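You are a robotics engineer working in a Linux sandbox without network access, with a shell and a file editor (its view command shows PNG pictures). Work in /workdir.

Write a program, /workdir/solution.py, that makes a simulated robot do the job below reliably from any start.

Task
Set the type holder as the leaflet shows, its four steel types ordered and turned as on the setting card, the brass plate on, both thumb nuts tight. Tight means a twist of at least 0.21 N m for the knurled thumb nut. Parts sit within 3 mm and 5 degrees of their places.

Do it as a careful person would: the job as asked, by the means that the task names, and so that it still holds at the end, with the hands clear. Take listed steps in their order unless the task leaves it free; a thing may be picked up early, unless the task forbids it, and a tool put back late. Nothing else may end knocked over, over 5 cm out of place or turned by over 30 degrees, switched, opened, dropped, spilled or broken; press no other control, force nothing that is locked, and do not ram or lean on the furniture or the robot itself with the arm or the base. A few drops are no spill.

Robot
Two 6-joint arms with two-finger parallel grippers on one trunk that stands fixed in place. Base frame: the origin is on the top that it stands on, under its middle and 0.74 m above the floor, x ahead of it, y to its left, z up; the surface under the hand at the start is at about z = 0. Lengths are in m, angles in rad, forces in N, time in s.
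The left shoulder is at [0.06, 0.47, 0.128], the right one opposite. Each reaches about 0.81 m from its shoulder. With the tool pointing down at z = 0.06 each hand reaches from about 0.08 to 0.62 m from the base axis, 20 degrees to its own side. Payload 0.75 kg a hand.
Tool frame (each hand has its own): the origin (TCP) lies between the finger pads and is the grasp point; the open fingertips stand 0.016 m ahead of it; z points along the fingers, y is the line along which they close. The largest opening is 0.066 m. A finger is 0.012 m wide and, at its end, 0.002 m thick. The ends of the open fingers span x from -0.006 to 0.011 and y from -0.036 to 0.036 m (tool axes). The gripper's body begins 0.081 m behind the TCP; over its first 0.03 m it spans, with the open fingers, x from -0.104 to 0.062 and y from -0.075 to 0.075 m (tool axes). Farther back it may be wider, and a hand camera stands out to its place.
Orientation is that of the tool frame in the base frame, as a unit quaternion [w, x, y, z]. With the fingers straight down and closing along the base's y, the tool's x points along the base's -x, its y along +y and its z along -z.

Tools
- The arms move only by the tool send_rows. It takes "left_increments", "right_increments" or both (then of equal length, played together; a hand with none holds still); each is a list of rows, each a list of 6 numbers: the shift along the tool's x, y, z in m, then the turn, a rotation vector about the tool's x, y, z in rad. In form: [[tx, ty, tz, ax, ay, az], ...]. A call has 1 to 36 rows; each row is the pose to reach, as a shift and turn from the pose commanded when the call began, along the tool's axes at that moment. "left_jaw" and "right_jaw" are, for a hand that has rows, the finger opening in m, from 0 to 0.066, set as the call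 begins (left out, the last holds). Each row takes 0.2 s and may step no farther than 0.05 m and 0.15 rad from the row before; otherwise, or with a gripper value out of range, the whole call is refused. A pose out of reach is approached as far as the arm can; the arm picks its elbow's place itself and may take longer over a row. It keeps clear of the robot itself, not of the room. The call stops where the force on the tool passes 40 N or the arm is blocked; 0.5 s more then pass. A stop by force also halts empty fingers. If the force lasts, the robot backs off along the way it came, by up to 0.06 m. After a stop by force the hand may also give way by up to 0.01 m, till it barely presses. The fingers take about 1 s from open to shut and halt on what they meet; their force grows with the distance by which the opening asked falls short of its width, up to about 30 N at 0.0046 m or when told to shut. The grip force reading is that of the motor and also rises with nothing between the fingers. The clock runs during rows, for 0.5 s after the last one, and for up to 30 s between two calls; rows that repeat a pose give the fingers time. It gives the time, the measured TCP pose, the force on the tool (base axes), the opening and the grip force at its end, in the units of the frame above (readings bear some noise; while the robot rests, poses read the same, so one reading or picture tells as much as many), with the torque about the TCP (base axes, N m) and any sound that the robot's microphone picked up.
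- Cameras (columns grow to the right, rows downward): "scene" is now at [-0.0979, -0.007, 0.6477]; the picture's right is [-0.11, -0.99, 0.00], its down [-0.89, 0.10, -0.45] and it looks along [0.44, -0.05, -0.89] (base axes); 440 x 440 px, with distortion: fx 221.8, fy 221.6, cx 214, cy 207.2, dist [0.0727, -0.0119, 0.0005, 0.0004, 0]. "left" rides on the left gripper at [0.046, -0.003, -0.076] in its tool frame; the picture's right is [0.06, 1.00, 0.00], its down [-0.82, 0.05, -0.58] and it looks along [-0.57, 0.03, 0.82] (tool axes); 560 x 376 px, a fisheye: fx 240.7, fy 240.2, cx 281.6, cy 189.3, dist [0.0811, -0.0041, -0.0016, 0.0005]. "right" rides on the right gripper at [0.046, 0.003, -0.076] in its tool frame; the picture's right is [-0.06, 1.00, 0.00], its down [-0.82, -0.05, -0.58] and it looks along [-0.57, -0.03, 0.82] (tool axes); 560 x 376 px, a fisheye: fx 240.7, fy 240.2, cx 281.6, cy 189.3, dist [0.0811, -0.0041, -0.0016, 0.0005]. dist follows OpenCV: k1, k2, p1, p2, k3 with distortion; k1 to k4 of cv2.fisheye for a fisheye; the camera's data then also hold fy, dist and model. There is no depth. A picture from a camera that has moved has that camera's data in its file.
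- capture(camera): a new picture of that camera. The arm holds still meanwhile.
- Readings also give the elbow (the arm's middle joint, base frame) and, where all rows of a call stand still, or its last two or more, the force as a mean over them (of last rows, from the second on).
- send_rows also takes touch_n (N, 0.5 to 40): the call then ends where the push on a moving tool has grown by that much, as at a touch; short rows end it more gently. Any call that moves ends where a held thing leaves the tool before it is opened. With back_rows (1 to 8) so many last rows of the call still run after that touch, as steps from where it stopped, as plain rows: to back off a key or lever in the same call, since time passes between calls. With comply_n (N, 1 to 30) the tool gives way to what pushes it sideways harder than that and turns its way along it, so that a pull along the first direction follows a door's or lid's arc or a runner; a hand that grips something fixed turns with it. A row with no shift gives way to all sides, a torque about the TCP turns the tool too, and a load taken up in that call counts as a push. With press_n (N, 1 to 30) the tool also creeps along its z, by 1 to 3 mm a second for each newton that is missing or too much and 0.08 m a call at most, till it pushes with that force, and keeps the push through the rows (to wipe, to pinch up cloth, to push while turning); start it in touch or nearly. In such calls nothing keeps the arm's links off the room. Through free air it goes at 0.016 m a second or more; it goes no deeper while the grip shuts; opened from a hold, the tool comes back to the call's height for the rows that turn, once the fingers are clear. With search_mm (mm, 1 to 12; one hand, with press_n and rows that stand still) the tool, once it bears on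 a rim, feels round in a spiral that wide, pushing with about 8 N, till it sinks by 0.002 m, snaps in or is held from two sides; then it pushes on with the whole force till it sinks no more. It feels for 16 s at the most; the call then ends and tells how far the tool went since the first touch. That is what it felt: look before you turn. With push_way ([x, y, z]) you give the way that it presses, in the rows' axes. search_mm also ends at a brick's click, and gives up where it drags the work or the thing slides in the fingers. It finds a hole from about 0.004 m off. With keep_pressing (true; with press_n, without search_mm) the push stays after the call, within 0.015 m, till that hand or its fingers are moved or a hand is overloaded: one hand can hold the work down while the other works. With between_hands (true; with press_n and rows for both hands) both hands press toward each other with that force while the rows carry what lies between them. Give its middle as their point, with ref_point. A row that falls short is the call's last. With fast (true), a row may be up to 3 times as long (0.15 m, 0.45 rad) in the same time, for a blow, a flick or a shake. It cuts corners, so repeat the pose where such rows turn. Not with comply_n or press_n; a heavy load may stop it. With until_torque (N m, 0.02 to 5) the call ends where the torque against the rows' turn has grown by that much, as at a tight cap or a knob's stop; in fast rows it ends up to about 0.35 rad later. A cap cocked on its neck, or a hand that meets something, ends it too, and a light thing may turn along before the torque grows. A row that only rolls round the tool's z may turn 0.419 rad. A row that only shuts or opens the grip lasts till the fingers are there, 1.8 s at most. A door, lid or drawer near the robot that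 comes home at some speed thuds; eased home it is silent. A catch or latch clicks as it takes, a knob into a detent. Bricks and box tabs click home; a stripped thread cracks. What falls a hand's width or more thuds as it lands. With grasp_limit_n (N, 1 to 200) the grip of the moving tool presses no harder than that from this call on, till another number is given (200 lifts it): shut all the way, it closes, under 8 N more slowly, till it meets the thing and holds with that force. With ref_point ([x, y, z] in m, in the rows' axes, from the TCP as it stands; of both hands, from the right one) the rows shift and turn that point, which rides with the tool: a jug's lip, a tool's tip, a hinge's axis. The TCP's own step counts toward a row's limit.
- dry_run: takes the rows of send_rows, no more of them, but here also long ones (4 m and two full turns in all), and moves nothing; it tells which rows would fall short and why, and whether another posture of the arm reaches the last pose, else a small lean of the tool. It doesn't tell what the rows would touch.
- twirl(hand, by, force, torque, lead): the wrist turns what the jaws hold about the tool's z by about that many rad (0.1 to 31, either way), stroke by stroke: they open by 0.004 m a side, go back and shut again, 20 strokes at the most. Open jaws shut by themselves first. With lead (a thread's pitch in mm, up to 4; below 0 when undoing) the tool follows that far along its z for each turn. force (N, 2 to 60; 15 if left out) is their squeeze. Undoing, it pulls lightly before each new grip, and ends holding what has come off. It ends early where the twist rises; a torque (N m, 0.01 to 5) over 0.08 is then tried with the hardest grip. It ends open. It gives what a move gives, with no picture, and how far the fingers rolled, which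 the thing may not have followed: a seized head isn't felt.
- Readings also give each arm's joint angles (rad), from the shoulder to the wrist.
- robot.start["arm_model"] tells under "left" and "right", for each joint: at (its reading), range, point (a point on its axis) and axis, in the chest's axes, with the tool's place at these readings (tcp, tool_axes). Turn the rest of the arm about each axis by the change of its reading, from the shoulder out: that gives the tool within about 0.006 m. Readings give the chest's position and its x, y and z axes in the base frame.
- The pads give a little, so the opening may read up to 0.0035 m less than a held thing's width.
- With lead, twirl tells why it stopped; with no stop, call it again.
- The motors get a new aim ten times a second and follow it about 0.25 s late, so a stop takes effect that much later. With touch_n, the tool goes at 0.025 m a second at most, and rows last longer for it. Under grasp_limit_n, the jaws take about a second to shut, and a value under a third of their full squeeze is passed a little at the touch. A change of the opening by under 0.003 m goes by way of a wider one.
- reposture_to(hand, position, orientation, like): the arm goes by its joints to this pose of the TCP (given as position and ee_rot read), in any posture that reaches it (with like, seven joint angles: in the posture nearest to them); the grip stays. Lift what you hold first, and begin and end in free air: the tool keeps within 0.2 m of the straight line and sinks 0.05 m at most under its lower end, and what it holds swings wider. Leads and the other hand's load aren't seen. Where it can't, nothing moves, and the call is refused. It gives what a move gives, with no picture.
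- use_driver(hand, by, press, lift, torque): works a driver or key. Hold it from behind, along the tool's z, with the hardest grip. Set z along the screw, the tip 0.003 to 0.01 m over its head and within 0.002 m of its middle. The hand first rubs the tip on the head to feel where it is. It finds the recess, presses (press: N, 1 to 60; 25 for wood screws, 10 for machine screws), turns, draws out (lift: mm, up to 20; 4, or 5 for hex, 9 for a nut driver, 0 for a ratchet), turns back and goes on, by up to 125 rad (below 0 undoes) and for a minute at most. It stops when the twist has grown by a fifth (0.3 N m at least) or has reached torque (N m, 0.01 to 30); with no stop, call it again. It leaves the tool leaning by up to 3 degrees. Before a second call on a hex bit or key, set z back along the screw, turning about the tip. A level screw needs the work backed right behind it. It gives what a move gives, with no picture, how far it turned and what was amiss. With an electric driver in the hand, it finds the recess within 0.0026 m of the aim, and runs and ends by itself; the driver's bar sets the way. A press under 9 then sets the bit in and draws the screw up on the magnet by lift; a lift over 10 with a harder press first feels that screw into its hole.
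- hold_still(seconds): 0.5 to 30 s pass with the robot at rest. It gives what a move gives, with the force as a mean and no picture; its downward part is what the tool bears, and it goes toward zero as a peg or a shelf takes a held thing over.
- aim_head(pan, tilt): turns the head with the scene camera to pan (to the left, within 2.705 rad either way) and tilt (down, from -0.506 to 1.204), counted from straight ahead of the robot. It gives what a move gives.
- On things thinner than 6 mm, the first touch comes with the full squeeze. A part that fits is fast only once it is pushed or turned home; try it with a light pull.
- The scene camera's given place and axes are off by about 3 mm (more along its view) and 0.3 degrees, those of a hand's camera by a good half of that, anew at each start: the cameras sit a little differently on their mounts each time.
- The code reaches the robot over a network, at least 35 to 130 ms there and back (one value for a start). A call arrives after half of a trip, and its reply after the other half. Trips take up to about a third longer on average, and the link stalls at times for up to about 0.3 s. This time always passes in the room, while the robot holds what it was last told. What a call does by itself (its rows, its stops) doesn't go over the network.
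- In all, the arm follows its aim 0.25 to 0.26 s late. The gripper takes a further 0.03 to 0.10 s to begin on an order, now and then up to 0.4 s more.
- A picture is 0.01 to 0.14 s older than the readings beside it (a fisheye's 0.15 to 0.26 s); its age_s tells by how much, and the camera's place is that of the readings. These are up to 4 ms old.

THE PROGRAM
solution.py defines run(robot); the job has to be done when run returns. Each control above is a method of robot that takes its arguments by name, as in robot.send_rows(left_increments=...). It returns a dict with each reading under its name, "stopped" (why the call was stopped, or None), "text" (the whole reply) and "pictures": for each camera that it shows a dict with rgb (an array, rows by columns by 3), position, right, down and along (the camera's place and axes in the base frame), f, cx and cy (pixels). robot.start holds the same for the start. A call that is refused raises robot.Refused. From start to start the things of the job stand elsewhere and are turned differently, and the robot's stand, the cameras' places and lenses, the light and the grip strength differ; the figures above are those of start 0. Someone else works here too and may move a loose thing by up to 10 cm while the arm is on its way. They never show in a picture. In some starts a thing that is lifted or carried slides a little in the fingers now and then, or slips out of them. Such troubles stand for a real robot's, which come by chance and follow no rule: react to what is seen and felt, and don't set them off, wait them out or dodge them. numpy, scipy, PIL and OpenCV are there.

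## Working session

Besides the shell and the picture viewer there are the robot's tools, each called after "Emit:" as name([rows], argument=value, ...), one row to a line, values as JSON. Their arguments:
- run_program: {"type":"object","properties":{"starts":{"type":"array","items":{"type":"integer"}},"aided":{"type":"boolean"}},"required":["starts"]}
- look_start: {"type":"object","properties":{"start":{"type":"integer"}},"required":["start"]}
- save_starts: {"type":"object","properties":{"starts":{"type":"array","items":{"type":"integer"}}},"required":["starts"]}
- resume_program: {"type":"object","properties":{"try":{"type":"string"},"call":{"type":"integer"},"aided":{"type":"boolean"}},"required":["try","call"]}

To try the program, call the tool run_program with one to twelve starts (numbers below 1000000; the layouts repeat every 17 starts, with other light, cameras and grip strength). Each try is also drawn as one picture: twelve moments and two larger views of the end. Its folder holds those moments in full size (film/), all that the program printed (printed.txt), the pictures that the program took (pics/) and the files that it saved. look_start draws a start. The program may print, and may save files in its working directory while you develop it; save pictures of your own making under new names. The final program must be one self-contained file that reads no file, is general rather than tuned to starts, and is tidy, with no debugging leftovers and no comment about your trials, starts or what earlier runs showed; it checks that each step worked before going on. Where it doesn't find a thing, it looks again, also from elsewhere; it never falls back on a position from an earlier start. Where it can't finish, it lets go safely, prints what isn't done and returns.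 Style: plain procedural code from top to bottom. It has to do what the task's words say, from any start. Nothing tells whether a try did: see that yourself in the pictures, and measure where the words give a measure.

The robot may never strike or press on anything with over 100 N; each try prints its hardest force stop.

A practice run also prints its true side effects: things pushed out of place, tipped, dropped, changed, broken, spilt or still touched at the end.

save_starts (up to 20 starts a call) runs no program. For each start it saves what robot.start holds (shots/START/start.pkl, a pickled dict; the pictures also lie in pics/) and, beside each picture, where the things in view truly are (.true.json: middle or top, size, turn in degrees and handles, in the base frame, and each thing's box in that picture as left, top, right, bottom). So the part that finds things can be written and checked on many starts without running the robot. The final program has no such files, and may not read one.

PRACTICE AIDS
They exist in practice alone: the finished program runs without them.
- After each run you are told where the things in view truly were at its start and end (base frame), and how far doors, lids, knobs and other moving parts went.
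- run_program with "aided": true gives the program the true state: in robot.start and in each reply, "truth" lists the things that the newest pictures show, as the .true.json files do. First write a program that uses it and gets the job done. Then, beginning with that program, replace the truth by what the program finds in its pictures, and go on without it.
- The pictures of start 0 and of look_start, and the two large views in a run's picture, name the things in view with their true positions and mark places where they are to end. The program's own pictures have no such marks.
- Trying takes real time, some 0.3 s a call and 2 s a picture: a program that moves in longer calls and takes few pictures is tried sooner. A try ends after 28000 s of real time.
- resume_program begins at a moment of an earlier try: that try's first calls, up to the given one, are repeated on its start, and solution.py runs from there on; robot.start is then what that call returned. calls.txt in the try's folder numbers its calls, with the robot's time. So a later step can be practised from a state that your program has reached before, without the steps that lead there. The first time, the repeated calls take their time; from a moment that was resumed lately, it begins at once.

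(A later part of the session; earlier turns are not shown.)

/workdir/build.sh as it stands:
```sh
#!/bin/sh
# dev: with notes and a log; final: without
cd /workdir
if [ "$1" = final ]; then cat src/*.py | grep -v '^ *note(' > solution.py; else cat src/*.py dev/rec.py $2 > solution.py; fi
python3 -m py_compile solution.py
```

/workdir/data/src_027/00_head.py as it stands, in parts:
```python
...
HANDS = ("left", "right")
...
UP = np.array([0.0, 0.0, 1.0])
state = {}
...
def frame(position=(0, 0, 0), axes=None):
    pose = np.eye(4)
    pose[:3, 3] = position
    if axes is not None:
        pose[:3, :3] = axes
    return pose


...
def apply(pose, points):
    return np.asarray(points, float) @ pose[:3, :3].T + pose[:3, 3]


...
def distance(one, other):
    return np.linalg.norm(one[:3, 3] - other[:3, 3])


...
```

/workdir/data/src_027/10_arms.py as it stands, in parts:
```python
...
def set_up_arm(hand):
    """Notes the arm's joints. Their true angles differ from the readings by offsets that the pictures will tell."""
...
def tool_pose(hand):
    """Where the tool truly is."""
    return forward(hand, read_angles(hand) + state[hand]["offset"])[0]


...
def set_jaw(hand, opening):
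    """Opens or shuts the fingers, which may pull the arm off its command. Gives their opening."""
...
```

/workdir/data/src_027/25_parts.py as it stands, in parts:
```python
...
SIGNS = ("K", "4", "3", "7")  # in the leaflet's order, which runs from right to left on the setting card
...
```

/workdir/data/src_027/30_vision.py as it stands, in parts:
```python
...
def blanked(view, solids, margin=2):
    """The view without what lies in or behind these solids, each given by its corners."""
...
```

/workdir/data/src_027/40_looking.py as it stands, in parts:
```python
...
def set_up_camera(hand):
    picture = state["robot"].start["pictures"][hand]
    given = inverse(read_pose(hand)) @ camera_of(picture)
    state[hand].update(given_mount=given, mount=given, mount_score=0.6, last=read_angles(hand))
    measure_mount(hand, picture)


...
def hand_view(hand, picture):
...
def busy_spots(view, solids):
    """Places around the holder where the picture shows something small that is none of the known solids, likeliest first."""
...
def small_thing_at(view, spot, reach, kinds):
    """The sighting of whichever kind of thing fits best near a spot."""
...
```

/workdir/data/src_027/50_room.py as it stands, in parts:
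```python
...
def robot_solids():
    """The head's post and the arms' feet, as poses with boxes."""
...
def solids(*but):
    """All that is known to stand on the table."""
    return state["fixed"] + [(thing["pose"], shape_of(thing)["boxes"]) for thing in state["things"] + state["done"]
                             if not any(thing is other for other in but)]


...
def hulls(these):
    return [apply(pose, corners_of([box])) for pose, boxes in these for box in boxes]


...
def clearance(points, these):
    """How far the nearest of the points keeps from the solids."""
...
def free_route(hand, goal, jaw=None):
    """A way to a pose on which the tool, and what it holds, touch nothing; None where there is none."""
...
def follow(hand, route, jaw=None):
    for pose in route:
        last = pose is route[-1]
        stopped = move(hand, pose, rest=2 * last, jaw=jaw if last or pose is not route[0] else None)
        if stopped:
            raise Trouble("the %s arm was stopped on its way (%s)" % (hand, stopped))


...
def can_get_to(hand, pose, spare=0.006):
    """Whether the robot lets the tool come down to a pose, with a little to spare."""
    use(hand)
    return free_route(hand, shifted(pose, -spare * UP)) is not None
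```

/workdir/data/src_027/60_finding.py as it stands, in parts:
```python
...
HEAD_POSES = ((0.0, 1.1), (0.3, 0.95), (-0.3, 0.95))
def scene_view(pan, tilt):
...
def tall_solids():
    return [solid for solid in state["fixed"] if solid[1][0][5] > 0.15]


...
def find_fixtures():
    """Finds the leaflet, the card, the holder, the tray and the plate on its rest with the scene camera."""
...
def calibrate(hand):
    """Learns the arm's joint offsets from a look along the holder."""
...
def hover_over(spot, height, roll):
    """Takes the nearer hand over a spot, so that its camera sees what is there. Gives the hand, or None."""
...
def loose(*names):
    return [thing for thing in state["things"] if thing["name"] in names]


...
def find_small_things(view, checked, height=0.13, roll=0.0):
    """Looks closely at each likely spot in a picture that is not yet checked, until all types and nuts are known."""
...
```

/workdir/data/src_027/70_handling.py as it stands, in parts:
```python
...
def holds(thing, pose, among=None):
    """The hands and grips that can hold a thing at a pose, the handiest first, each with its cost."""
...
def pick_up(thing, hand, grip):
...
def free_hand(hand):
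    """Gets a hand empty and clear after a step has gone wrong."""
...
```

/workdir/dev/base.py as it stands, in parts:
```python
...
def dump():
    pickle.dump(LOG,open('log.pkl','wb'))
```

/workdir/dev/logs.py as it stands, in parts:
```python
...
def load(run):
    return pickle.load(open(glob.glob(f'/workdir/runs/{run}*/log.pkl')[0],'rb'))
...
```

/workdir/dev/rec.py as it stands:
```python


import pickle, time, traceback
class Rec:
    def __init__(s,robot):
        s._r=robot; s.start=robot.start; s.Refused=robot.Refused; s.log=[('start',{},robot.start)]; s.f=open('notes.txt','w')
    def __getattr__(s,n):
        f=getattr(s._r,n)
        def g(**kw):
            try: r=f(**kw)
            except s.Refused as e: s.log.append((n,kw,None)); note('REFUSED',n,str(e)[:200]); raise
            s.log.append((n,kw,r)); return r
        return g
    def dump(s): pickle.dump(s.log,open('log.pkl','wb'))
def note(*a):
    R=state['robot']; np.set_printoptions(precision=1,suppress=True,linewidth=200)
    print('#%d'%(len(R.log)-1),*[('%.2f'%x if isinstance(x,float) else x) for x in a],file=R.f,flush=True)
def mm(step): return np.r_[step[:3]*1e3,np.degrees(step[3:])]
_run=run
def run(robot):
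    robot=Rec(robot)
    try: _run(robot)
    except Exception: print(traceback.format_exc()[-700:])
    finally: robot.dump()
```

View /workdir/v/a.png

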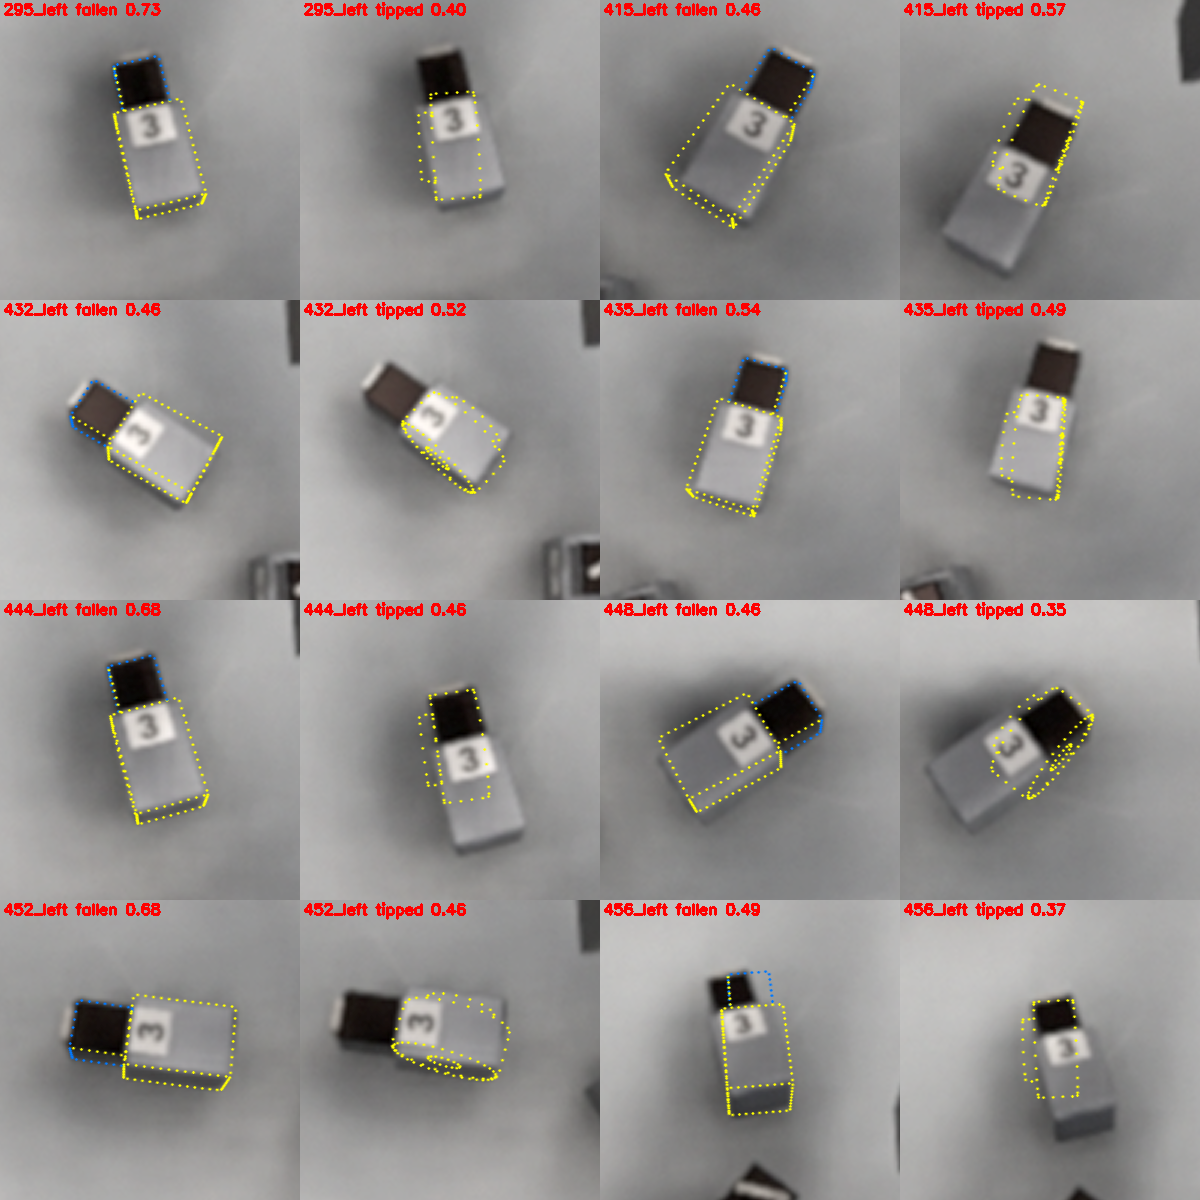

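```bash
cd /workdir; for d in runs/*; do n=$(ls $d/pics/*.png 2>/dev/null | wc -l); l=$(ls -la $d/log.pkl 2>/dev/null | awk '{print $5}'); [ "$n" -gt 3 -o -n "$l" ] && echo "$d pics=$n log=$l"; done; du -sh runs data; df -h . | tail -1
```

```text
runs/003_start0 pics=0 log=12620103
runs/004_start0 pics=0 log=2407599
runs/005_start0 pics=0 log=38854674
runs/005_start4 pics=0 log=36937370
runs/007_start17 pics=0 log=17211692
runs/007_start18 pics=0 log=17210138
runs/007_start19 pics=0 log=17214658
runs/007_start20 pics=0 log=17210320
runs/007_start21 pics=0 log=17207927
runs/007_start22 pics=0 log=17217886
runs/007_start23 pics=0 log=17201794
runs/007_start24 pics=0 log=17205563
runs/007_start25 pics=0 log=17214046
runs/008_start0 pics=0 log=2097764
runs/009_start2 pics=0 log=26254578
runs/009_start3 pics=0 log=12122995
runs/010_start2 pics=0 log=17772411
runs/010_start3 pics=0 log=15233350
runs/012_start3 pics=0 log=30590956
runs/014_start2 pics=0 log=38511845
runs/018_start40 pics=0 log=6953357
runs/018_start41 pics=0 log=37888210
runs/018_start42 pics=0 log=21020784
runs/018_start46 pics=0 log=19945621
runs/018_start48 pics=0 log=23478751
runs/019_start57 pics=0 log=28722804
runs/022_start1 pics=0 log=39741039
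runs/022_start2 pics=0 log=23562029
runs/022_start3 pics=0 log=23548282
runs/024_start1 pics=0 log=14514445
runs/025_start0 pics=0 log=22939975
runs/025_start1 pics=0 log=22919080
runs/025_start2 pics=0 log=22908498
runs/025_start3 pics=0 log=20345810
runs/025_start4 pics=0 log=25516351
runs/025_start5 pics=0 log=25565622
runs/026_start0 pics=0 log=10743259
runs/026_start1 pics=0 log=15823775
runs/026_start10 pics=0 log=10728988
runs/026_start2 pics=0 log=12191243
runs/026_start3 pics=0 log=10733067
runs/026_start4 pics=0 log=13870236
runs/026_start5 pics=0 log=10757155
runs/026_start8 pics=0 log=11385344
runs/028_start123 pics=132 log=
runs/028_start124 pics=74 log=
1.1G	runs
67M	data
/dev/vda        252G  2.6G   79G   4% /
```

```bash
cd /workdir; grep -n "examine\|FORCED\|TROUBLE" runs/027_start0/notes.txt | cut -c1-130 | head -70
```

```text
8:#19 examine [128.9 264.5   0. ] 4 0.59 4 0.86
10:#23 examine [178.3   6.4   0. ] 7 0.61 7 0.97
12:#29 examine [134.5 -31.7   0. ] K 0.60 K 0.97
14:#35 examine [143.3  89.8   0. ] 3 0.59 3 0.94
16:#41 examine [ 301.8 -285.6    0. ] nut 0.63 4 0.63
18:#45 examine [334.1 -58.5   0. ] nut 0.69 3 0.69
30:#76 FORCED drop K holder [ 251.4 -100.3    0. ]
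31:#76 TROUBLE forced drop
244:#159 examine [225.2 196.9  14.5] fallen 0.17 3 0.68
245:#159 examine [275.2 196.8  14.5] nut 0.18 7 0.72
246:#159 examine [275.3 246.8  14.5] fallen 0.19 4 0.76
247:#159 examine [225.3 246.9  14.5] fallen 0.19 4 0.70
248:#162 examine [249.1 -11.5  40. ] fallen 0.31 7 0.87
249:#162 examine [249.1  20.5  40. ] nut 0.32 4 0.72
250:#162 examine [249.2  50.5  50. ] nut 0.29 7 0.75
251:#167 examine [249.1 -47.5  40. ] fallen 0.70 7 0.93
252:#167 examine [249.1 -79.5  40. ] fallen 0.46 7 0.67
253:#167 examine [ 249.1 -109.5   50. ] fallen 0.30 7 0.68
254:#170 examine [232.6 -60.6  40. ] fallen 0.49 7 0.85
255:#173 examine [234.5 -60.3  40. ] fallen 0.39 4 0.76
264:#215 examine [119.3 -86.6   0. ] K 0.63 K 0.92
306:#332 FORCED drop 3 tray [265.3 189.    0. ]
307:#332 TROUBLE forced drop
361:#357 examine [484.6  17.9  -0. ] tipped 0.38 7 0.74
362:#362 examine [507.7  28.6  -0. ] tipped 0.30 7 0.73
363:#370 examine [507.7  28.6  -0. ] tipped 0.58 7 0.70
376:#377 examine [320.8 193.6  -0. ] tipped 0.59 7 0.65
522:#443 examine [225.2 196.9  14.5] nut 0.16 7 0.70
523:#443 examine [275.2 196.8  14.5] nut 0.42 7 0.71
524:#443 examine [275.3 246.8  14.5] fallen 0.23 7 0.68
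525:#443 examine [225.3 246.9  14.5] fallen 0.21 3 0.66
526:#446 examine [291.6 188.3  14.5] fallen 0.48 7 0.67
527:#449 examine [281.9 191.4  14.5] fallen 0.64 7 0.72
538:#483 TROUBLE something lies where the fallen is to be put down
550:#534 examine [123.2 150.8   0. ] tipped 0.50 3 0.94
551:#539 examine [123.5 137.1   0. ] 3 0.57 3 0.95
576:#611 FORCED drop 7 holder [268.7  20.1   0. ]
577:#611 TROUBLE forced drop
667:#647 examine [324.1 -74.4   0. ] nut 0.57 7 0.72
781:#698 examine [225.2 196.9  14.5] nut 0.28 7 0.66
782:#698 examine [275.2 196.8  14.5] fallen 0.19 7 0.70
783:#698 examine [275.3 246.8  14.5] nut 0.19 7 0.66
784:#698 examine [225.3 246.9  14.5] fallen 0.21 7 0.66
785:#701 examine [249.1 -11.5  40. ] fallen 0.54 7 0.67
786:#701 examine [249.1  20.5  40. ] fallen 0.52 7 0.68
787:#701 examine [249.2  50.5  50. ] nut 0.30 7 0.72
788:#704 examine [248.6   4.1  40. ] fallen 0.43 7 0.72
789:#707 examine [249.    1.2  40. ] fallen 0.73 7 0.75
790:#707 TROUBLE no hand can grip the fallen
842:#732 examine [479.5  31.8   0. ] tipped 0.28 7 0.81
877:#748 examine [324.8 -73.1   0. ] nut 0.62 7 0.67
995:#807 examine [225.2 196.9  14.5] fallen 0.19 7 0.66
996:#807 examine [275.2 196.8  14.5] fallen 0.24 7 0.69
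997:#807 examine [275.3 246.8  14.5] fallen 0.23 7 0.65
998:#807 examine [225.3 246.9  14.5] fallen 0.26 7 0.64
999:#810 examine [249.1 -11.5  40. ] fallen 0.65 7 0.65
1000:#810 examine [249.1  20.5  40. ] fallen 0.64 7 0.67
1001:#810 examine [249.2  50.5  50. ] nut 0.39 7 0.75
1002:#813 examine [248.3   0.9  40. ] fallen 0.40 7 0.71
1003:#818 examine [248.5  -1.8  40. ] fallen 0.68 7 0.71
1008:#841 TROUBLE the fingers do not get around the fallen
1009:#842 TROUBLE no hand can grip the fallen
1124:#891 examine [ 291.4 -293.1    0. ] nut 0.44 7 0.69
1125:#895 examine [ 297.7 -288.9    0. ] tipped 0.55 7 0.61
1130:#899 examine [ 195.6 -364.3    0. ] tipped 0.53 7 0.57
1131:#903 examine [ 187.7 -346.     0. ] tipped 0.61 7 0.74
1168:#923 examine [ 219.7 -393.3   -0. ] tipped 0.82 7 0.71
1206:#951 examine [ 270.2 -165.8    0. ] fallen 0.54 7 0.63
1207:#955 examine [ 279.6 -149.     0. ] tipped 0.76 7 0.55
1228:#967 examine [225.2 196.9  14.5] fallen 0.23 7 0.65
```

```bash
cd /workdir; python3 - <<'E'
import json
print(json.load(open('shots/8/pics/000_scene.true.json')))
E
cat > dev/x_data.py <<'E'

import copy
Rec.dump = lambda s: 0
DATA = []
_snap = snap
def keep(view, r, tag):
    e = lambda im: cv2.imencode('.png', im)[1]
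    d = {k: v for k, v in view.items() if k not in ('rgb', 'mask', 'grey', 'slope', 'level', 'maps')}
    DATA.append(dict(view=d, rgb=e(view['rgb']), mask=e(view['mask']), tag=tag, truth=r.get('truth'),
                     arms={h: copy.deepcopy({k: state[h][k] for k in ('offset', 'doubt', 'mount')}) for h in HANDS}))
def snap(hand):
    r = state["robot"].capture(camera=hand)
    view = hand_view(hand, r["pictures"][hand])
    if state.get('tag'): keep(view, r, state['tag'])
    return view
def _run(robot):
    cv2.setNumThreads(1)
    state.update(robot=robot, reply=robot.start, fixed=[], things=[], done=[], unfound=0)
    for hand in HANDS:
        set_up_arm(hand); set_up_camera(hand)
    rng = np.random.default_rng(int(1e6 * abs(robot.start["left_position"][0])))
    try:
        view = None
        _ff = find_fixtures
        state.update(fixed=robot_solids(), things=[])
        view = find_fixtures(); keep(view, robot.log[-1][2], ('first',))
        for hand in HANDS[::-1]: calibrate(hand)
        find_small_things(view, [])
        for thing in loose(*SIGNS)[:3] + loose("nut"):
            try:
                _, hand, grip = next(h for h in holds(thing, thing["pose"]) if can_get_to(h[1], thing["pose"] @ h[2]))
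                pick_up(thing, hand, grip)
                for _ in range(20):
                    s = rng.uniform(0, 0.9)
                    at = (1 - s) * thing["pose"][:3, 3] + s * state["holder"][:3, 3] + rng.uniform(-0.04, 0.04, 3) * (1, 1, 0)
                    if clearance([at + 0.005 * UP], solids()) < 0.012: continue
                    goal = frame((at[0], at[1], 0.14), tool_pose(hand)[:3, :3])
                    route = free_route(hand, goal)
                    if route:
                        follow(hand, route); break
                set_jaw(hand, 0.05); state[hand]["held"] = None
            except (Trouble, StopIteration) as t:
                note("TROUBLE", t)
                for hand in HANDS: free_hand(hand)
        for head_pose in HEAD_POSES[::-1]:
            view = scene_view(*head_pose); keep(view, robot.log[-1][2], ('scene',))
        truth = [t for t in robot.log[-1][2]['truth'] if 'steel' in t['name'] or 'nut' in t['name']]
        note(truth)
        for t in truth:
            for roll in (0, 1.2, -1.2):
                spot = np.r_[t['centre'][:2], 0] + rng.uniform(-0.01, 0.01, 3) * (1, 1, 0)
                hand = hover_over(spot, rng.choice([0.11, 0.13, 0.13, 0.15]), roll + rng.choice([0, 0, 0.7, -0.7]))
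                if hand:
                    state['tag'] = ('thing', spot, t); snap(hand)
        known = [np.r_[t['centre'][:2], 0] for t in truth]; spots = []
        for offset in sorted(((x, y, 0) for x in (-0.13, 0, 0.13) for y in np.arange(-0.35, 0.36, 0.14)), key=np.linalg.norm):
            hand = hover_over(apply(state["holder"], offset), 0.2, 0.0)
            if hand:
                state['tag'] = ('survey',); view = snap(hand)
                clear = blanked(view, hulls(solids()), 0)
                for s in [s for s in busy_spots(view, hulls(solids())) if distance(frame(s), view["camera"]) < 0.36][:12]:
                    seen = small_thing_at(clear, s, 0.024, ("type", "fallen", "nut")); spot = seen["pose"][:3, 3] * (1, 1, 0)
                    free = clearance([spot + 0.01 * UP], solids()) > 0.004 and clearance([spot + 0.01 * UP], tall_solids()) > 0.025
                    if seen["score"] > 0.4 and free and all(np.linalg.norm(spot - o) > 0.03 for o in known) and all(np.linalg.norm(spot - o) > 0.015 for o in spots):
                        spots.append(spot)
        for spot in spots[:10]:
            for roll in (0, 1.2):
                hand = hover_over(spot, 0.13, roll)
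                if hand:
                    state['tag'] = ('empty', spot); snap(hand)
    finally:
        pickle.dump(dict(data=DATA, state={k: v for k, v in state.items() if k not in ('robot', 'reply')}), open('data.pkl', 'wb'))
E
./build.sh dev dev/x_data.py; sed -n 244,400p runs/027_start3/notes.txt | cut -c1-200 | head -5; grep -n "REFUSED\|TROUBLE" runs/027_start3/notes.txt | cut -c1-200 | head -40
```

```text
{'time_s': 0.0, 'things': [{'name': 'steel type', 'centre': [0.171, 0.266, 0.021], 'size': [0.018, 0.018, 0.043], 'yaw': 135.0, 'tilt': 0, 'foot_top_z': [0.0, 0.043], 'box': [139, 216, 149, 225]}, {'name': 'steel type', 'centre': [0.216, 0.2, 0.021], 'size': [0.018, 0.018, 0.043], 'yaw': -110.0, 'tilt': 0, 'foot_top_z': [0.0, 0.043], 'box': [159, 206, 167, 214]}, {'name': 'steel type', 'centre': [0.209, -0.045, 0.021], 'size': [0.018, 0.018, 0.043], 'yaw': 161.0, 'tilt': 0, 'foot_top_z': [0.0, 0.043], 'box': [221, 206, 227, 215]}, {'name': 'steel type', 'centre': [0.138, 0.346, 0.009], 'size': [0.018, 0.018, 0.043], 'yaw': -106.0, 'tilt': 90, 'foot_top_z': [0.0, 0.018], 'box': [116, 224, 126, 236]}, {'name': 'brass retaining plate', 'centre': [0.064, -0.24, 0.017], 'size': [0.2, 0.032, 0.006], 'yaw': -89.0, 'tilt': 0, 'foot_top_z': [0.014, 0.02], 'box': [251, 242, 309, 253]}, {'name': 'knurled thumb nut', 'centre': [0.179, 0.15, 0.008], 'size': [0.028, 0.028, 0.015], 'yaw': 49.0, 'tilt': 0, 'foot_top_z': [0.0, 0.015], 'box': [172, 215, 179, 223]}, {'name': 'knurled thumb nut', 'centre': [0.242, -0.158, 0.008], 'size': [0.028, 0.028, 0.015], 'yaw': 16.0, 'tilt': 0, 'foot_top_z': [0.0, 0.015], 'box': [248, 201, 255, 208]}, {'name': 'type holder leaflet', 'centre': [0.43, -0.166, 0.133], 'size': [0.42, 0.193, 0.265], 'yaw': -92.0, 'tilt': 0, 'foot_top_z': [0.0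, 0.265], 'box': [200, 104, 324, 188]}, {'name': 'setting card', 'centre': [0.357, 0.254, 0.089], 'size': [0.3, 0.143, 0.179], 'yaw': -99.0, 'tilt': 0, 'foot_top_z': [0.0, 0.179], 'box': [102, 142, 192, 201]}]}
#246 dry run: 11 row 11 (row 11: the arm would meet the robot's body; short by 0.003 m and 0.0 rad; another posture of the arm reaches the 
#247 dry run: 24 row 24 (row 24: the arm would meet the robot's body; short by 0.004 m and 0.0 rad; another posture of the arm reaches the 
#248 dry run: 10 row 10 (row 10: the arm would meet the robot's body; short by 0.005 m and 0.506 rad; another posture of the arm reaches th
#249 dry run: 23 row 23 (row 23: the arm would meet the robot's body; short by 0.018 m and 1.693 rad; another posture of the arm reaches th
#250 dry run: 11 row 11 (row 11: the arm would meet the robot's body; short by 0.004 m and 0.0 rad; another posture of the arm reaches the 
51:#114 TROUBLE forced drop
252:#255 REFUSED send_rows row 19 steps farther than a row can; nothing moved
253:#255 TROUBLE a move was refused (row 19 steps farther than a row can; nothing moved)
444:#377 REFUSED send_rows row 19 steps farther than a row can; nothing moved
445:#377 TROUBLE a move was refused (row 19 steps farther than a row can; nothing moved)
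664:#541 TROUBLE the left arm has no free way
666:#541 TROUBLE the left arm has no free way
668:#541 TROUBLE the left arm has no free way
670:#541 TROUBLE the left arm has no free way
672:#541 TROUBLE the left arm has no free way
674:#541 TROUBLE the left arm has no free way
676:#541 TROUBLE the left arm has no free way
677:#541 TROUBLE the left arm has no free way
678:#541 TROUBLE the left arm has no free way
679:#541 TROUBLE the left arm has no free way
680:#541 TROUBLE the left arm has no free way
681:#541 TROUBLE the left arm has no free way
682:#541 TROUBLE the left arm has no free way
683:#541 TROUBLE the left arm has no free way
684:#541 TROUBLE the left arm has no free way
685:#541 TROUBLE the left arm has no free way
686:#541 TROUBLE the left arm has no free way
```

Emit:
run_program(starts=[0,1,2,3,4,5,6,7,9,10], aided=true)

```text
start 0: the program ran to its end; ended at 63 s after 45 calls; force stops 0; side effects: none; picture: runs/029_start0/film.png
truly, at the start (base frame, m): steel type middle [0.134, -0.033, 0.021], turned -50.0 degrees; steel type middle [0.126, 0.262, 0.021], turned 37.0 degrees; steel type middle [0.141, 0.088, 0.021], turned 11.0 degrees; steel type middle [0.176, 0.005, 0.021], turned 179.0 degrees; brass retaining plate middle [0.213, -0.29, 0.017], turned -90.0 degrees; knurled thumb nut middle [0.302, -0.286, 0.008], turned 73.0 degrees; knurled thumb nut middle [0.333, -0.058, 0.008], turned -88.0 degrees; setting card middle [0.522, 0.199, 0.089], turned -73.0 degrees; type holder leaflet middle [0.511, -0.22, 0.133], turned -85.0 degrees
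truly, at the end (base frame, m): steel type middle [0.134, -0.033, 0.021], turned -50.0 degrees; steel type middle [0.126, 0.262, 0.021], turned 37.0 degrees; steel type middle [0.141, 0.088, 0.021], turned 11.0 degrees; steel type middle [0.176, 0.005, 0.021], turned 179.0 degrees; brass retaining plate middle [0.213, -0.29, 0.017], turned -90.0 degrees; knurled thumb nut middle [0.302, -0.286, 0.008], turned 73.0 degrees; knurled thumb nut middle [0.333, -0.058, 0.008], turned -88.0 degrees; type holder leaflet middle [0.511, -0.22, 0.133], turned -85.0 degrees; setting card middle [0.522, 0.199, 0.089], turned -73.0 degrees
run
    _, hand, grip = next(h for h in holds(thing, thing["pose"]) if can_get_to(h[1], thing["pose"] @ h[2]))
                                    ~~~~~^^^^^^^^^^^^^^^^^^^^^^
  File "solution.py", line 1267, in holds
    among = [(cost + tried_before(hand, pose @ grip), hand, grip) for hand in HANDS for cost, grip in grips(thing["name"])]
                     ~~~~~~~~~~~~^^^^^^^^^^^^^^^^^^^
  File "solution.py", line 1260, in tried_before
    return sum(0.3 * np.exp(-3 * np.sum(step_between(other, pose)[3:] ** 2)) for used, other in state["tried"] if used == hand)
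                                                                                                ~~~~~^^^^^^^^^
KeyError: 'tried'

start 1: the program ran to its end; ended at 50 s after 41 calls; force stops 0; side effects: none; picture: runs/029_start1/film.png
truly, at the start (base frame, m): steel type middle [0.153, 0.047, 0.021], turned 79.0 degrees; steel type middle [0.339, 0.211, 0.021], turned 65.0 degrees; steel type middle [0.285, 0.131, 0.021], turned 165.0 degrees; steel type middle [0.335, 0.096, 0.021], turned -69.0 degrees; brass retaining plate middle [0.212, -0.29, 0.017], turned -91.0 degrees; knurled thumb nut middle [0.336, -0.046, 0.008], turned 18.0 degrees; knurled thumb nut middle [0.29, -0.38, 0.008], turned -18.0 degrees; type holder leaflet middle [0.539, -0.273, 0.133], turned -83.0 degrees; setting card middle [0.468, 0.126, 0.089], turned -97.0 degrees
truly, at the end (base frame, m): steel type middle [0.153, 0.047, 0.021], turned 79.0 degrees; steel type middle [0.339, 0.211, 0.021], turned 65.0 degrees; steel type middle [0.285, 0.131, 0.021], turned 165.0 degrees; steel type middle [0.335, 0.096, 0.021], turned -69.0 degrees; brass retaining plate middle [0.212, -0.29, 0.017], turned -91.0 degrees; knurled thumb nut middle [0.336, -0.046, 0.008], turned 18.0 degrees; knurled thumb nut middle [0.29, -0.38, 0.008], turned -18.0 degrees; setting card middle [0.468, 0.126, 0.089], turned -97.0 degrees; type holder leaflet middle [0.539, -0.273, 0.133], turned -83.0 degrees
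run
    _, hand, grip = next(h for h in holds(thing, thing["pose"]) if can_get_to(h[1], thing["pose"] @ h[2]))
                                    ~~~~~^^^^^^^^^^^^^^^^^^^^^^
  File "solution.py", line 1267, in holds
    among = [(cost + tried_before(hand, pose @ grip), hand, grip) for hand in HANDS for cost, grip in grips(thing["name"])]
                     ~~~~~~~~~~~~^^^^^^^^^^^^^^^^^^^
  File "solution.py", line 1260, in tried_before
    return sum(0.3 * np.exp(-3 * np.sum(step_between(other, pose)[3:] ** 2)) for used, other in state["tried"] if used == hand)
                                                                                                ~~~~~^^^^^^^^^
KeyError: 'tried'

start 2: the program ran to its end; ended at 51 s after 41 calls; force stops 0; side effects: none; picture: runs/029_start2/film.png
truly, at the start (base frame, m): steel type middle [0.157, 0.091, 0.021], turned -68.0 degrees; steel type middle [0.348, 0.159, 0.021], turned -179.0 degrees; steel type middle [0.085, 0.223, 0.021], turned 44.0 degrees; steel type middle [0.274, 0.516, 0.021], turned 60.0 degrees; brass retaining plate middle [0.213, -0.14, 0.017], turned -90.0 degrees; knurled thumb nut middle [0.131, -0.14, 0.008], turned -102.0 degrees; knurled thumb nut middle [0.273, -0.186, 0.008], turned -81.0 degrees; type holder leaflet middle [0.462, -0.129, 0.133], turned -99.0 degrees; setting card middle [0.538, 0.3, 0.089], turned -91.0 degrees
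truly, at the end (base frame, m): steel type middle [0.157, 0.091, 0.021], turned -68.0 degrees; steel type middle [0.348, 0.159, 0.021], turned -179.0 degrees; steel type middle [0.085, 0.223, 0.021], turned 44.0 degrees; steel type middle [0.274, 0.516, 0.021], turned 60.0 degrees; brass retaining plate middle [0.213, -0.14, 0.017], turned -90.0 degrees; knurled thumb nut middle [0.131, -0.14, 0.008], turned -102.0 degrees; knurled thumb nut middle [0.273, -0.186, 0.008], turned -81.0 degrees; type holder leaflet middle [0.462, -0.129, 0.133], turned -99.0 degrees; setting card middle [0.538, 0.3, 0.089], turned -91.0 degrees
run
    _, hand, grip = next(h for h in holds(thing, thing["pose"]) if can_get_to(h[1], thing["pose"] @ h[2]))
                                    ~~~~~^^^^^^^^^^^^^^^^^^^^^^
  File "solution.py", line 1267, in holds
    among = [(cost + tried_before(hand, pose @ grip), hand, grip) for hand in HANDS for cost, grip in grips(thing["name"])]
                     ~~~~~~~~~~~~^^^^^^^^^^^^^^^^^^^
  File "solution.py", line 1260, in tried_before
    return sum(0.3 * np.exp(-3 * np.sum(step_between(other, pose)[3:] ** 2)) for used, other in state["tried"] if used == hand)
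                                                                                                ~~~~~^^^^^^^^^
KeyError: 'tried'

start 3: the program ran to its end; ended at 54 s after 41 calls; force stops 0; side effects: none; picture: runs/029_start3/film.png
truly, at the start (base frame, m): steel type middle [0.339, 0.423, 0.021], turned -147.0 degrees; steel type middle [0.127, 0.008, 0.021], turned -97.0 degrees; steel type middle [0.345, 0.314, 0.021], turned 132.0 degrees; steel type middle [0.299, 0.225, 0.021], turned -5.0 degrees; brass retaining plate middle [0.163, -0.19, 0.017], turned -90.0 degrees; knurled thumb nut middle [0.37, 0.128, 0.008], turned -130.0 degrees; knurled thumb nut middle [0.085, -0.233, 0.008], turned 109.0 degrees; setting card middle [0.491, 0.354, 0.089], turned -109.0 degrees; type holder leaflet middle [0.46, -0.129, 0.133], turned -86.0 degrees
truly, at the end (base frame, m): steel type middle [0.339, 0.423, 0.021], turned -147.0 degrees; steel type middle [0.127, 0.008, 0.021], turned -97.0 degrees; steel type middle [0.345, 0.314, 0.021], turned 132.0 degrees; steel type middle [0.299, 0.225, 0.021], turned -5.0 degrees; brass retaining plate middle [0.163, -0.19, 0.017], turned -90.0 degrees; knurled thumb nut middle [0.37, 0.128, 0.008], turned -130.0 degrees; knurled thumb nut middle [0.085, -0.233, 0.008], turned 109.0 degrees; setting card middle [0.491, 0.354, 0.089], turned -109.0 degrees; type holder leaflet middle [0.46, -0.129, 0.133], turned -86.0 degrees
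run
    _, hand, grip = next(h for h in holds(thing, thing["pose"]) if can_get_to(h[1], thing["pose"] @ h[2]))
                                    ~~~~~^^^^^^^^^^^^^^^^^^^^^^
  File "solution.py", line 1267, in holds
    among = [(cost + tried_before(hand, pose @ grip), hand, grip) for hand in HANDS for cost, grip in grips(thing["name"])]
                     ~~~~~~~~~~~~^^^^^^^^^^^^^^^^^^^
  File "solution.py", line 1260, in tried_before
    return sum(0.3 * np.exp(-3 * np.sum(step_between(other, pose)[3:] ** 2)) for used, other in state["tried"] if used == hand)
                                                                                                ~~~~~^^^^^^^^^
KeyError: 'tried'

start 4: the program ran to its end; ended at 55 s after 41 calls; force stops 0; side effects: none; picture: runs/029_start4/film.png
truly, at the start (base frame, m): steel type middle [0.375, 0.341, 0.021], turned -168.0 degrees; steel type middle [0.408, 0.425, 0.021], turned 59.0 degrees; steel type middle [0.219, 0.036, 0.021], turned 43.0 degrees; steel type middle [0.143, 0.196, 0.021], turned 68.0 degrees; brass retaining plate middle [0.263, -0.19, 0.017], turned -90.0 degrees; knurled thumb nut middle [0.385, -0.082, 0.008], turned 67.0 degrees; knurled thumb nut middle [0.339, -0.22, 0.008], turned 41.0 degrees; type holder leaflet middle [0.573, -0.188, 0.133], turned -96.0 degrees; setting card middle [0.571, 0.345, 0.089], turned -77.0 degrees
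truly, at the end (base frame, m): steel type middle [0.375, 0.341, 0.021], turned -168.0 degrees; steel type middle [0.408, 0.425, 0.021], turned 59.0 degrees; steel type middle [0.219, 0.036, 0.021], turned 43.0 degrees; steel type middle [0.143, 0.196, 0.021], turned 68.0 degrees; brass retaining plate middle [0.263, -0.19, 0.017], turned -90.0 degrees; knurled thumb nut middle [0.385, -0.082, 0.008], turned 67.0 degrees; knurled thumb nut middle [0.339, -0.22, 0.008], turned 41.0 degrees; type holder leaflet middle [0.573, -0.188, 0.133], turned -96.0 degrees; setting card middle [0.571, 0.345, 0.089], turned -77.0 degrees
run
    _, hand, grip = next(h for h in holds(thing, thing["pose"]) if can_get_to(h[1], thing["pose"] @ h[2]))
                                    ~~~~~^^^^^^^^^^^^^^^^^^^^^^
  File "solution.py", line 1267, in holds
    among = [(cost + tried_before(hand, pose @ grip), hand, grip) for hand in HANDS for cost, grip in grips(thing["name"])]
                     ~~~~~~~~~~~~^^^^^^^^^^^^^^^^^^^
  File "solution.py", line 1260, in tried_before
    return sum(0.3 * np.exp(-3 * np.sum(step_between(other, pose)[3:] ** 2)) for used, other in state["tried"] if used == hand)
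                                                                                                ~~~~~^^^^^^^^^
KeyError: 'tried'

start 5: the program ran to its end; ended at 65 s after 47 calls; force stops 0; side effects: none; picture: runs/029_start5/film.png
truly, at the start (base frame, m): steel type middle [0.224, -0.028, 0.021], turned 68.0 degrees; steel type middle [0.191, -0.11, 0.021], turned 168.0 degrees; steel type middle [0.228, -0.091, 0.021], turned -114.0 degrees; steel type middle [0.219, 0.087, 0.021], turned -123.0 degrees; brass retaining plate middle [0.063, -0.29, 0.017], turned -90.0 degrees; knurled thumb nut middle [-0.059, -0.275, 0.008], turned 164.0 degrees; knurled thumb nut middle [0.162, -0.368, 0.008], turned 128.0 degrees; type holder leaflet middle [0.387, -0.341, 0.133], turned -97.0 degrees; setting card middle [0.351, 0.145, 0.089], turned -82.0 degrees
truly, at the end (base frame, m): steel type middle [0.224, -0.028, 0.021], turned 68.0 degrees; steel type middle [0.191, -0.11, 0.021], turned 168.0 degrees; steel type middle [0.228, -0.091, 0.021], turned -114.0 degrees; steel type middle [0.219, 0.087, 0.021], turned -123.0 degrees; brass retaining plate middle [0.063, -0.29, 0.017], turned -90.0 degrees; knurled thumb nut middle [-0.059, -0.275, 0.008], turned 164.0 degrees; knurled thumb nut middle [0.162, -0.368, 0.008], turned 128.0 degrees; type holder leaflet middle [0.387, -0.341, 0.133], turned -97.0 degrees; setting card middle [0.351, 0.145, 0.089], turned -82.0 degrees
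run
    _, hand, grip = next(h for h in holds(thing, thing["pose"]) if can_get_to(h[1], thing["pose"] @ h[2]))
                                    ~~~~~^^^^^^^^^^^^^^^^^^^^^^
  File "solution.py", line 1267, in holds
    among = [(cost + tried_before(hand, pose @ grip), hand, grip) for hand in HANDS for cost, grip in grips(thing["name"])]
                     ~~~~~~~~~~~~^^^^^^^^^^^^^^^^^^^
  File "solution.py", line 1260, in tried_before
    return sum(0.3 * np.exp(-3 * np.sum(step_between(other, pose)[3:] ** 2)) for used, other in state["tried"] if used == hand)
                                                                                                ~~~~~^^^^^^^^^
KeyError: 'tried'

start 6: the program ran to its end; ended at 57 s after 46 calls; force stops 0; side effects: none; picture: runs/029_start6/film.png
truly, at the start (base frame, m): steel type middle [0.205, 0.236, 0.021], turned 130.0 degrees; steel type middle [0.188, 0.02, 0.021], turned 79.0 degrees; steel type middle [0.465, 0.154, 0.021], turned 68.0 degrees; steel type middle [0.1, -0.001, 0.021], turned 83.0 degrees; brass retaining plate middle [0.263, -0.29, 0.017], turned -90.0 degrees; knurled thumb nut middle [0.371, -0.231, 0.008], turned 62.0 degrees; knurled thumb nut middle [0.316, -0.175, 0.008], turned -150.0 degrees; type holder leaflet middle [0.583, -0.274, 0.133], turned -90.0 degrees; setting card middle [0.64, 0.193, 0.089], turned -91.0 degrees
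truly, at the end (base frame, m): steel type middle [0.205, 0.236, 0.021], turned 130.0 degrees; steel type middle [0.188, 0.02, 0.021], turned 79.0 degrees; steel type middle [0.465, 0.154, 0.021], turned 68.0 degrees; steel type middle [0.1, -0.001, 0.021], turned 83.0 degrees; brass retaining plate middle [0.263, -0.29, 0.017], turned -90.0 degrees; knurled thumb nut middle [0.371, -0.231, 0.008], turned 62.0 degrees; knurled thumb nut middle [0.316, -0.175, 0.008], turned -150.0 degrees; type holder leaflet middle [0.583, -0.274, 0.133], turned -90.0 degrees
run
    _, hand, grip = next(h for h in holds(thing, thing["pose"]) if can_get_to(h[1], thing["pose"] @ h[2]))
                                    ~~~~~^^^^^^^^^^^^^^^^^^^^^^
  File "solution.py", line 1267, in holds
    among = [(cost + tried_before(hand, pose @ grip), hand, grip) for hand in HANDS for cost, grip in grips(thing["name"])]
                     ~~~~~~~~~~~~^^^^^^^^^^^^^^^^^^^
  File "solution.py", line 1260, in tried_before
    return sum(0.3 * np.exp(-3 * np.sum(step_between(other, pose)[3:] ** 2)) for used, other in state["tried"] if used == hand)
                                                                                                ~~~~~^^^^^^^^^
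KeyError: 'tried'

start 7: the program ran to its end; ended at 60 s after 45 calls; force stops 0; side effects: none; picture: runs/029_start7/film.png
truly, at the start (base frame, m): steel type middle [0.409, 0.195, 0.021], turned 87.0 degrees; steel type middle [0.38, -0.013, 0.021], turned 76.0 degrees; steel type middle [0.292, 0.331, 0.021], turned 59.0 degrees; steel type middle [0.371, 0.102, 0.021], turned -16.0 degrees; brass retaining plate middle [0.26, -0.289, 0.017], turned -87.0 degrees; knurled thumb nut middle [0.223, -0.112, 0.008], turned 15.0 degrees; knurled thumb nut middle [0.424, -0.193, 0.008], turned 55.0 degrees; setting card middle [0.569, 0.258, 0.089], turned -94.0 degrees; type holder leaflet middle [0.581, -0.29, 0.133], turned -84.0 degrees
truly, at the end (base frame, m): steel type middle [0.409, 0.195, 0.021], turned 87.0 degrees; steel type middle [0.38, -0.013, 0.021], turned 76.0 degrees; steel type middle [0.292, 0.331, 0.021], turned 59.0 degrees; steel type middle [0.371, 0.102, 0.021], turned -16.0 degrees; brass retaining plate middle [0.26, -0.289, 0.017], turned -87.0 degrees; knurled thumb nut middle [0.223, -0.112, 0.008], turned 15.0 degrees; knurled thumb nut middle [0.424, -0.193, 0.008], turned 55.0 degrees; type holder leaflet middle [0.581, -0.29, 0.133], turned -84.0 degrees
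run
    _, hand, grip = next(h for h in holds(thing, thing["pose"]) if can_get_to(h[1], thing["pose"] @ h[2]))
                                    ~~~~~^^^^^^^^^^^^^^^^^^^^^^
  File "solution.py", line 1267, in holds
    among = [(cost + tried_before(hand, pose @ grip), hand, grip) for hand in HANDS for cost, grip in grips(thing["name"])]
                     ~~~~~~~~~~~~^^^^^^^^^^^^^^^^^^^
  File "solution.py", line 1260, in tried_before
    return sum(0.3 * np.exp(-3 * np.sum(step_between(other, pose)[3:] ** 2)) for used, other in state["tried"] if used == hand)
                                                                                                ~~~~~^^^^^^^^^
KeyError: 'tried'

start 9: the program ran to its end; ended at 50 s after 41 calls; force stops 0; side effects: none; picture: runs/029_start9/film.png
truly, at the start (base frame, m): steel type middle [0.168, 0.045, 0.021], turned 96.0 degrees; steel type middle [0.329, 0.076, 0.021], turned 94.0 degrees; steel type middle [0.384, 0.236, 0.021], turned 6.0 degrees; steel type middle [0.263, 0.353, 0.021], turned 21.0 degrees; brass retaining plate middle [0.213, -0.29, 0.017], turned -90.0 degrees; knurled thumb nut middle [0.074, -0.046, 0.008], turned -96.0 degrees; knurled thumb nut middle [0.064, -0.265, 0.008], turned -142.0 degrees; type holder leaflet middle [0.472, -0.241, 0.133], turned -103.0 degrees; setting card middle [0.518, 0.241, 0.089], turned -105.0 degrees
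truly, at the end (base frame, m): steel type middle [0.168, 0.045, 0.021], turned 96.0 degrees; steel type middle [0.329, 0.076, 0.021], turned 94.0 degrees; steel type middle [0.384, 0.236, 0.021], turned 6.0 degrees; steel type middle [0.263, 0.353, 0.021], turned 21.0 degrees; brass retaining plate middle [0.213, -0.29, 0.017], turned -90.0 degrees; knurled thumb nut middle [0.074, -0.046, 0.008], turned -96.0 degrees; knurled thumb nut middle [0.064, -0.265, 0.008], turned -142.0 degrees; type holder leaflet middle [0.472, -0.241, 0.133], turned -103.0 degrees; setting card middle [0.518, 0.241, 0.089], turned -105.0 degrees
run
    _, hand, grip = next(h for h in holds(thing, thing["pose"]) if can_get_to(h[1], thing["pose"] @ h[2]))
                                    ~~~~~^^^^^^^^^^^^^^^^^^^^^^
  File "solution.py", line 1267, in holds
    among = [(cost + tried_before(hand, pose @ grip), hand, grip) for hand in HANDS for cost, grip in grips(thing["name"])]
                     ~~~~~~~~~~~~^^^^^^^^^^^^^^^^^^^
  File "solution.py", line 1260, in tried_before
    return sum(0.3 * np.exp(-3 * np.sum(step_between(other, pose)[3:] ** 2)) for used, other in state["tried"] if used == hand)
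                                                                                                ~~~~~^^^^^^^^^
KeyError: 'tried'

start 10: the program ran to its end; ended at 53 s after 42 calls; force stops 0; side effects: none; picture: runs/029_start10/film.png
truly, at the start (base frame, m): steel type middle [0.365, 0.126, 0.021], turned -141.0 degrees; steel type middle [0.353, 0.041, 0.021], turned 162.0 degrees; steel type middle [0.038, 0.265, 0.021], turned -13.0 degrees; steel type middle [0.327, 0.236, 0.021], turned -142.0 degrees; brass retaining plate middle [0.213, -0.24, 0.017], turned -90.0 degrees; knurled thumb nut middle [0.361, -0.008, 0.008], turned 132.0 degrees; knurled thumb nut middle [0.277, -0.179, 0.008], turned -153.0 degrees; type holder leaflet middle [0.478, -0.265, 0.133], turned -89.0 degrees; setting card middle [0.59, 0.14, 0.089], turned -86.0 degrees
truly, at the end (base frame, m): steel type middle [0.365, 0.126, 0.021], turned -141.0 degrees; steel type middle [0.353, 0.041, 0.021], turned 162.0 degrees; steel type middle [0.038, 0.265, 0.021], turned -13.0 degrees; steel type middle [0.327, 0.236, 0.021], turned -142.0 degrees; brass retaining plate middle [0.213, -0.24, 0.017], turned -90.0 degrees; knurled thumb nut middle [0.361, -0.008, 0.008], turned 132.0 degrees; knurled thumb nut middle [0.277, -0.179, 0.008], turned -153.0 degrees; type holder leaflet middle [0.478, -0.265, 0.133], turned -89.0 degrees; setting card middle [0.59, 0.14, 0.089], turned -86.0 degrees
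run
    _, hand, grip = next(h for h in holds(thing, thing["pose"]) if can_get_to(h[1], thing["pose"] @ h[2]))
                                    ~~~~~^^^^^^^^^^^^^^^^^^^^^^
  File "solution.py", line 1267, in holds
    among = [(cost + tried_before(hand, pose @ grip), hand, grip) for hand in HANDS for cost, grip in grips(thing["name"])]
                     ~~~~~~~~~~~~^^^^^^^^^^^^^^^^^^^
  File "solution.py", line 1260, in tried_before
    return sum(0.3 * np.exp(-3 * np.sum(step_between(other, pose)[3:] ** 2)) for used, other in state["tried"] if used == hand)
                                                                                                ~~~~~^^^^^^^^^
KeyError: 'tried'
```

```bash
cd /workdir; sed -i 's/done=\[\], unfound=0)/done=[], unfound=0, tried=[])/' dev/x_data.py; ./build.sh dev dev/x_data.py; rm -rf runs/029_*
```

```text
(no output)
```

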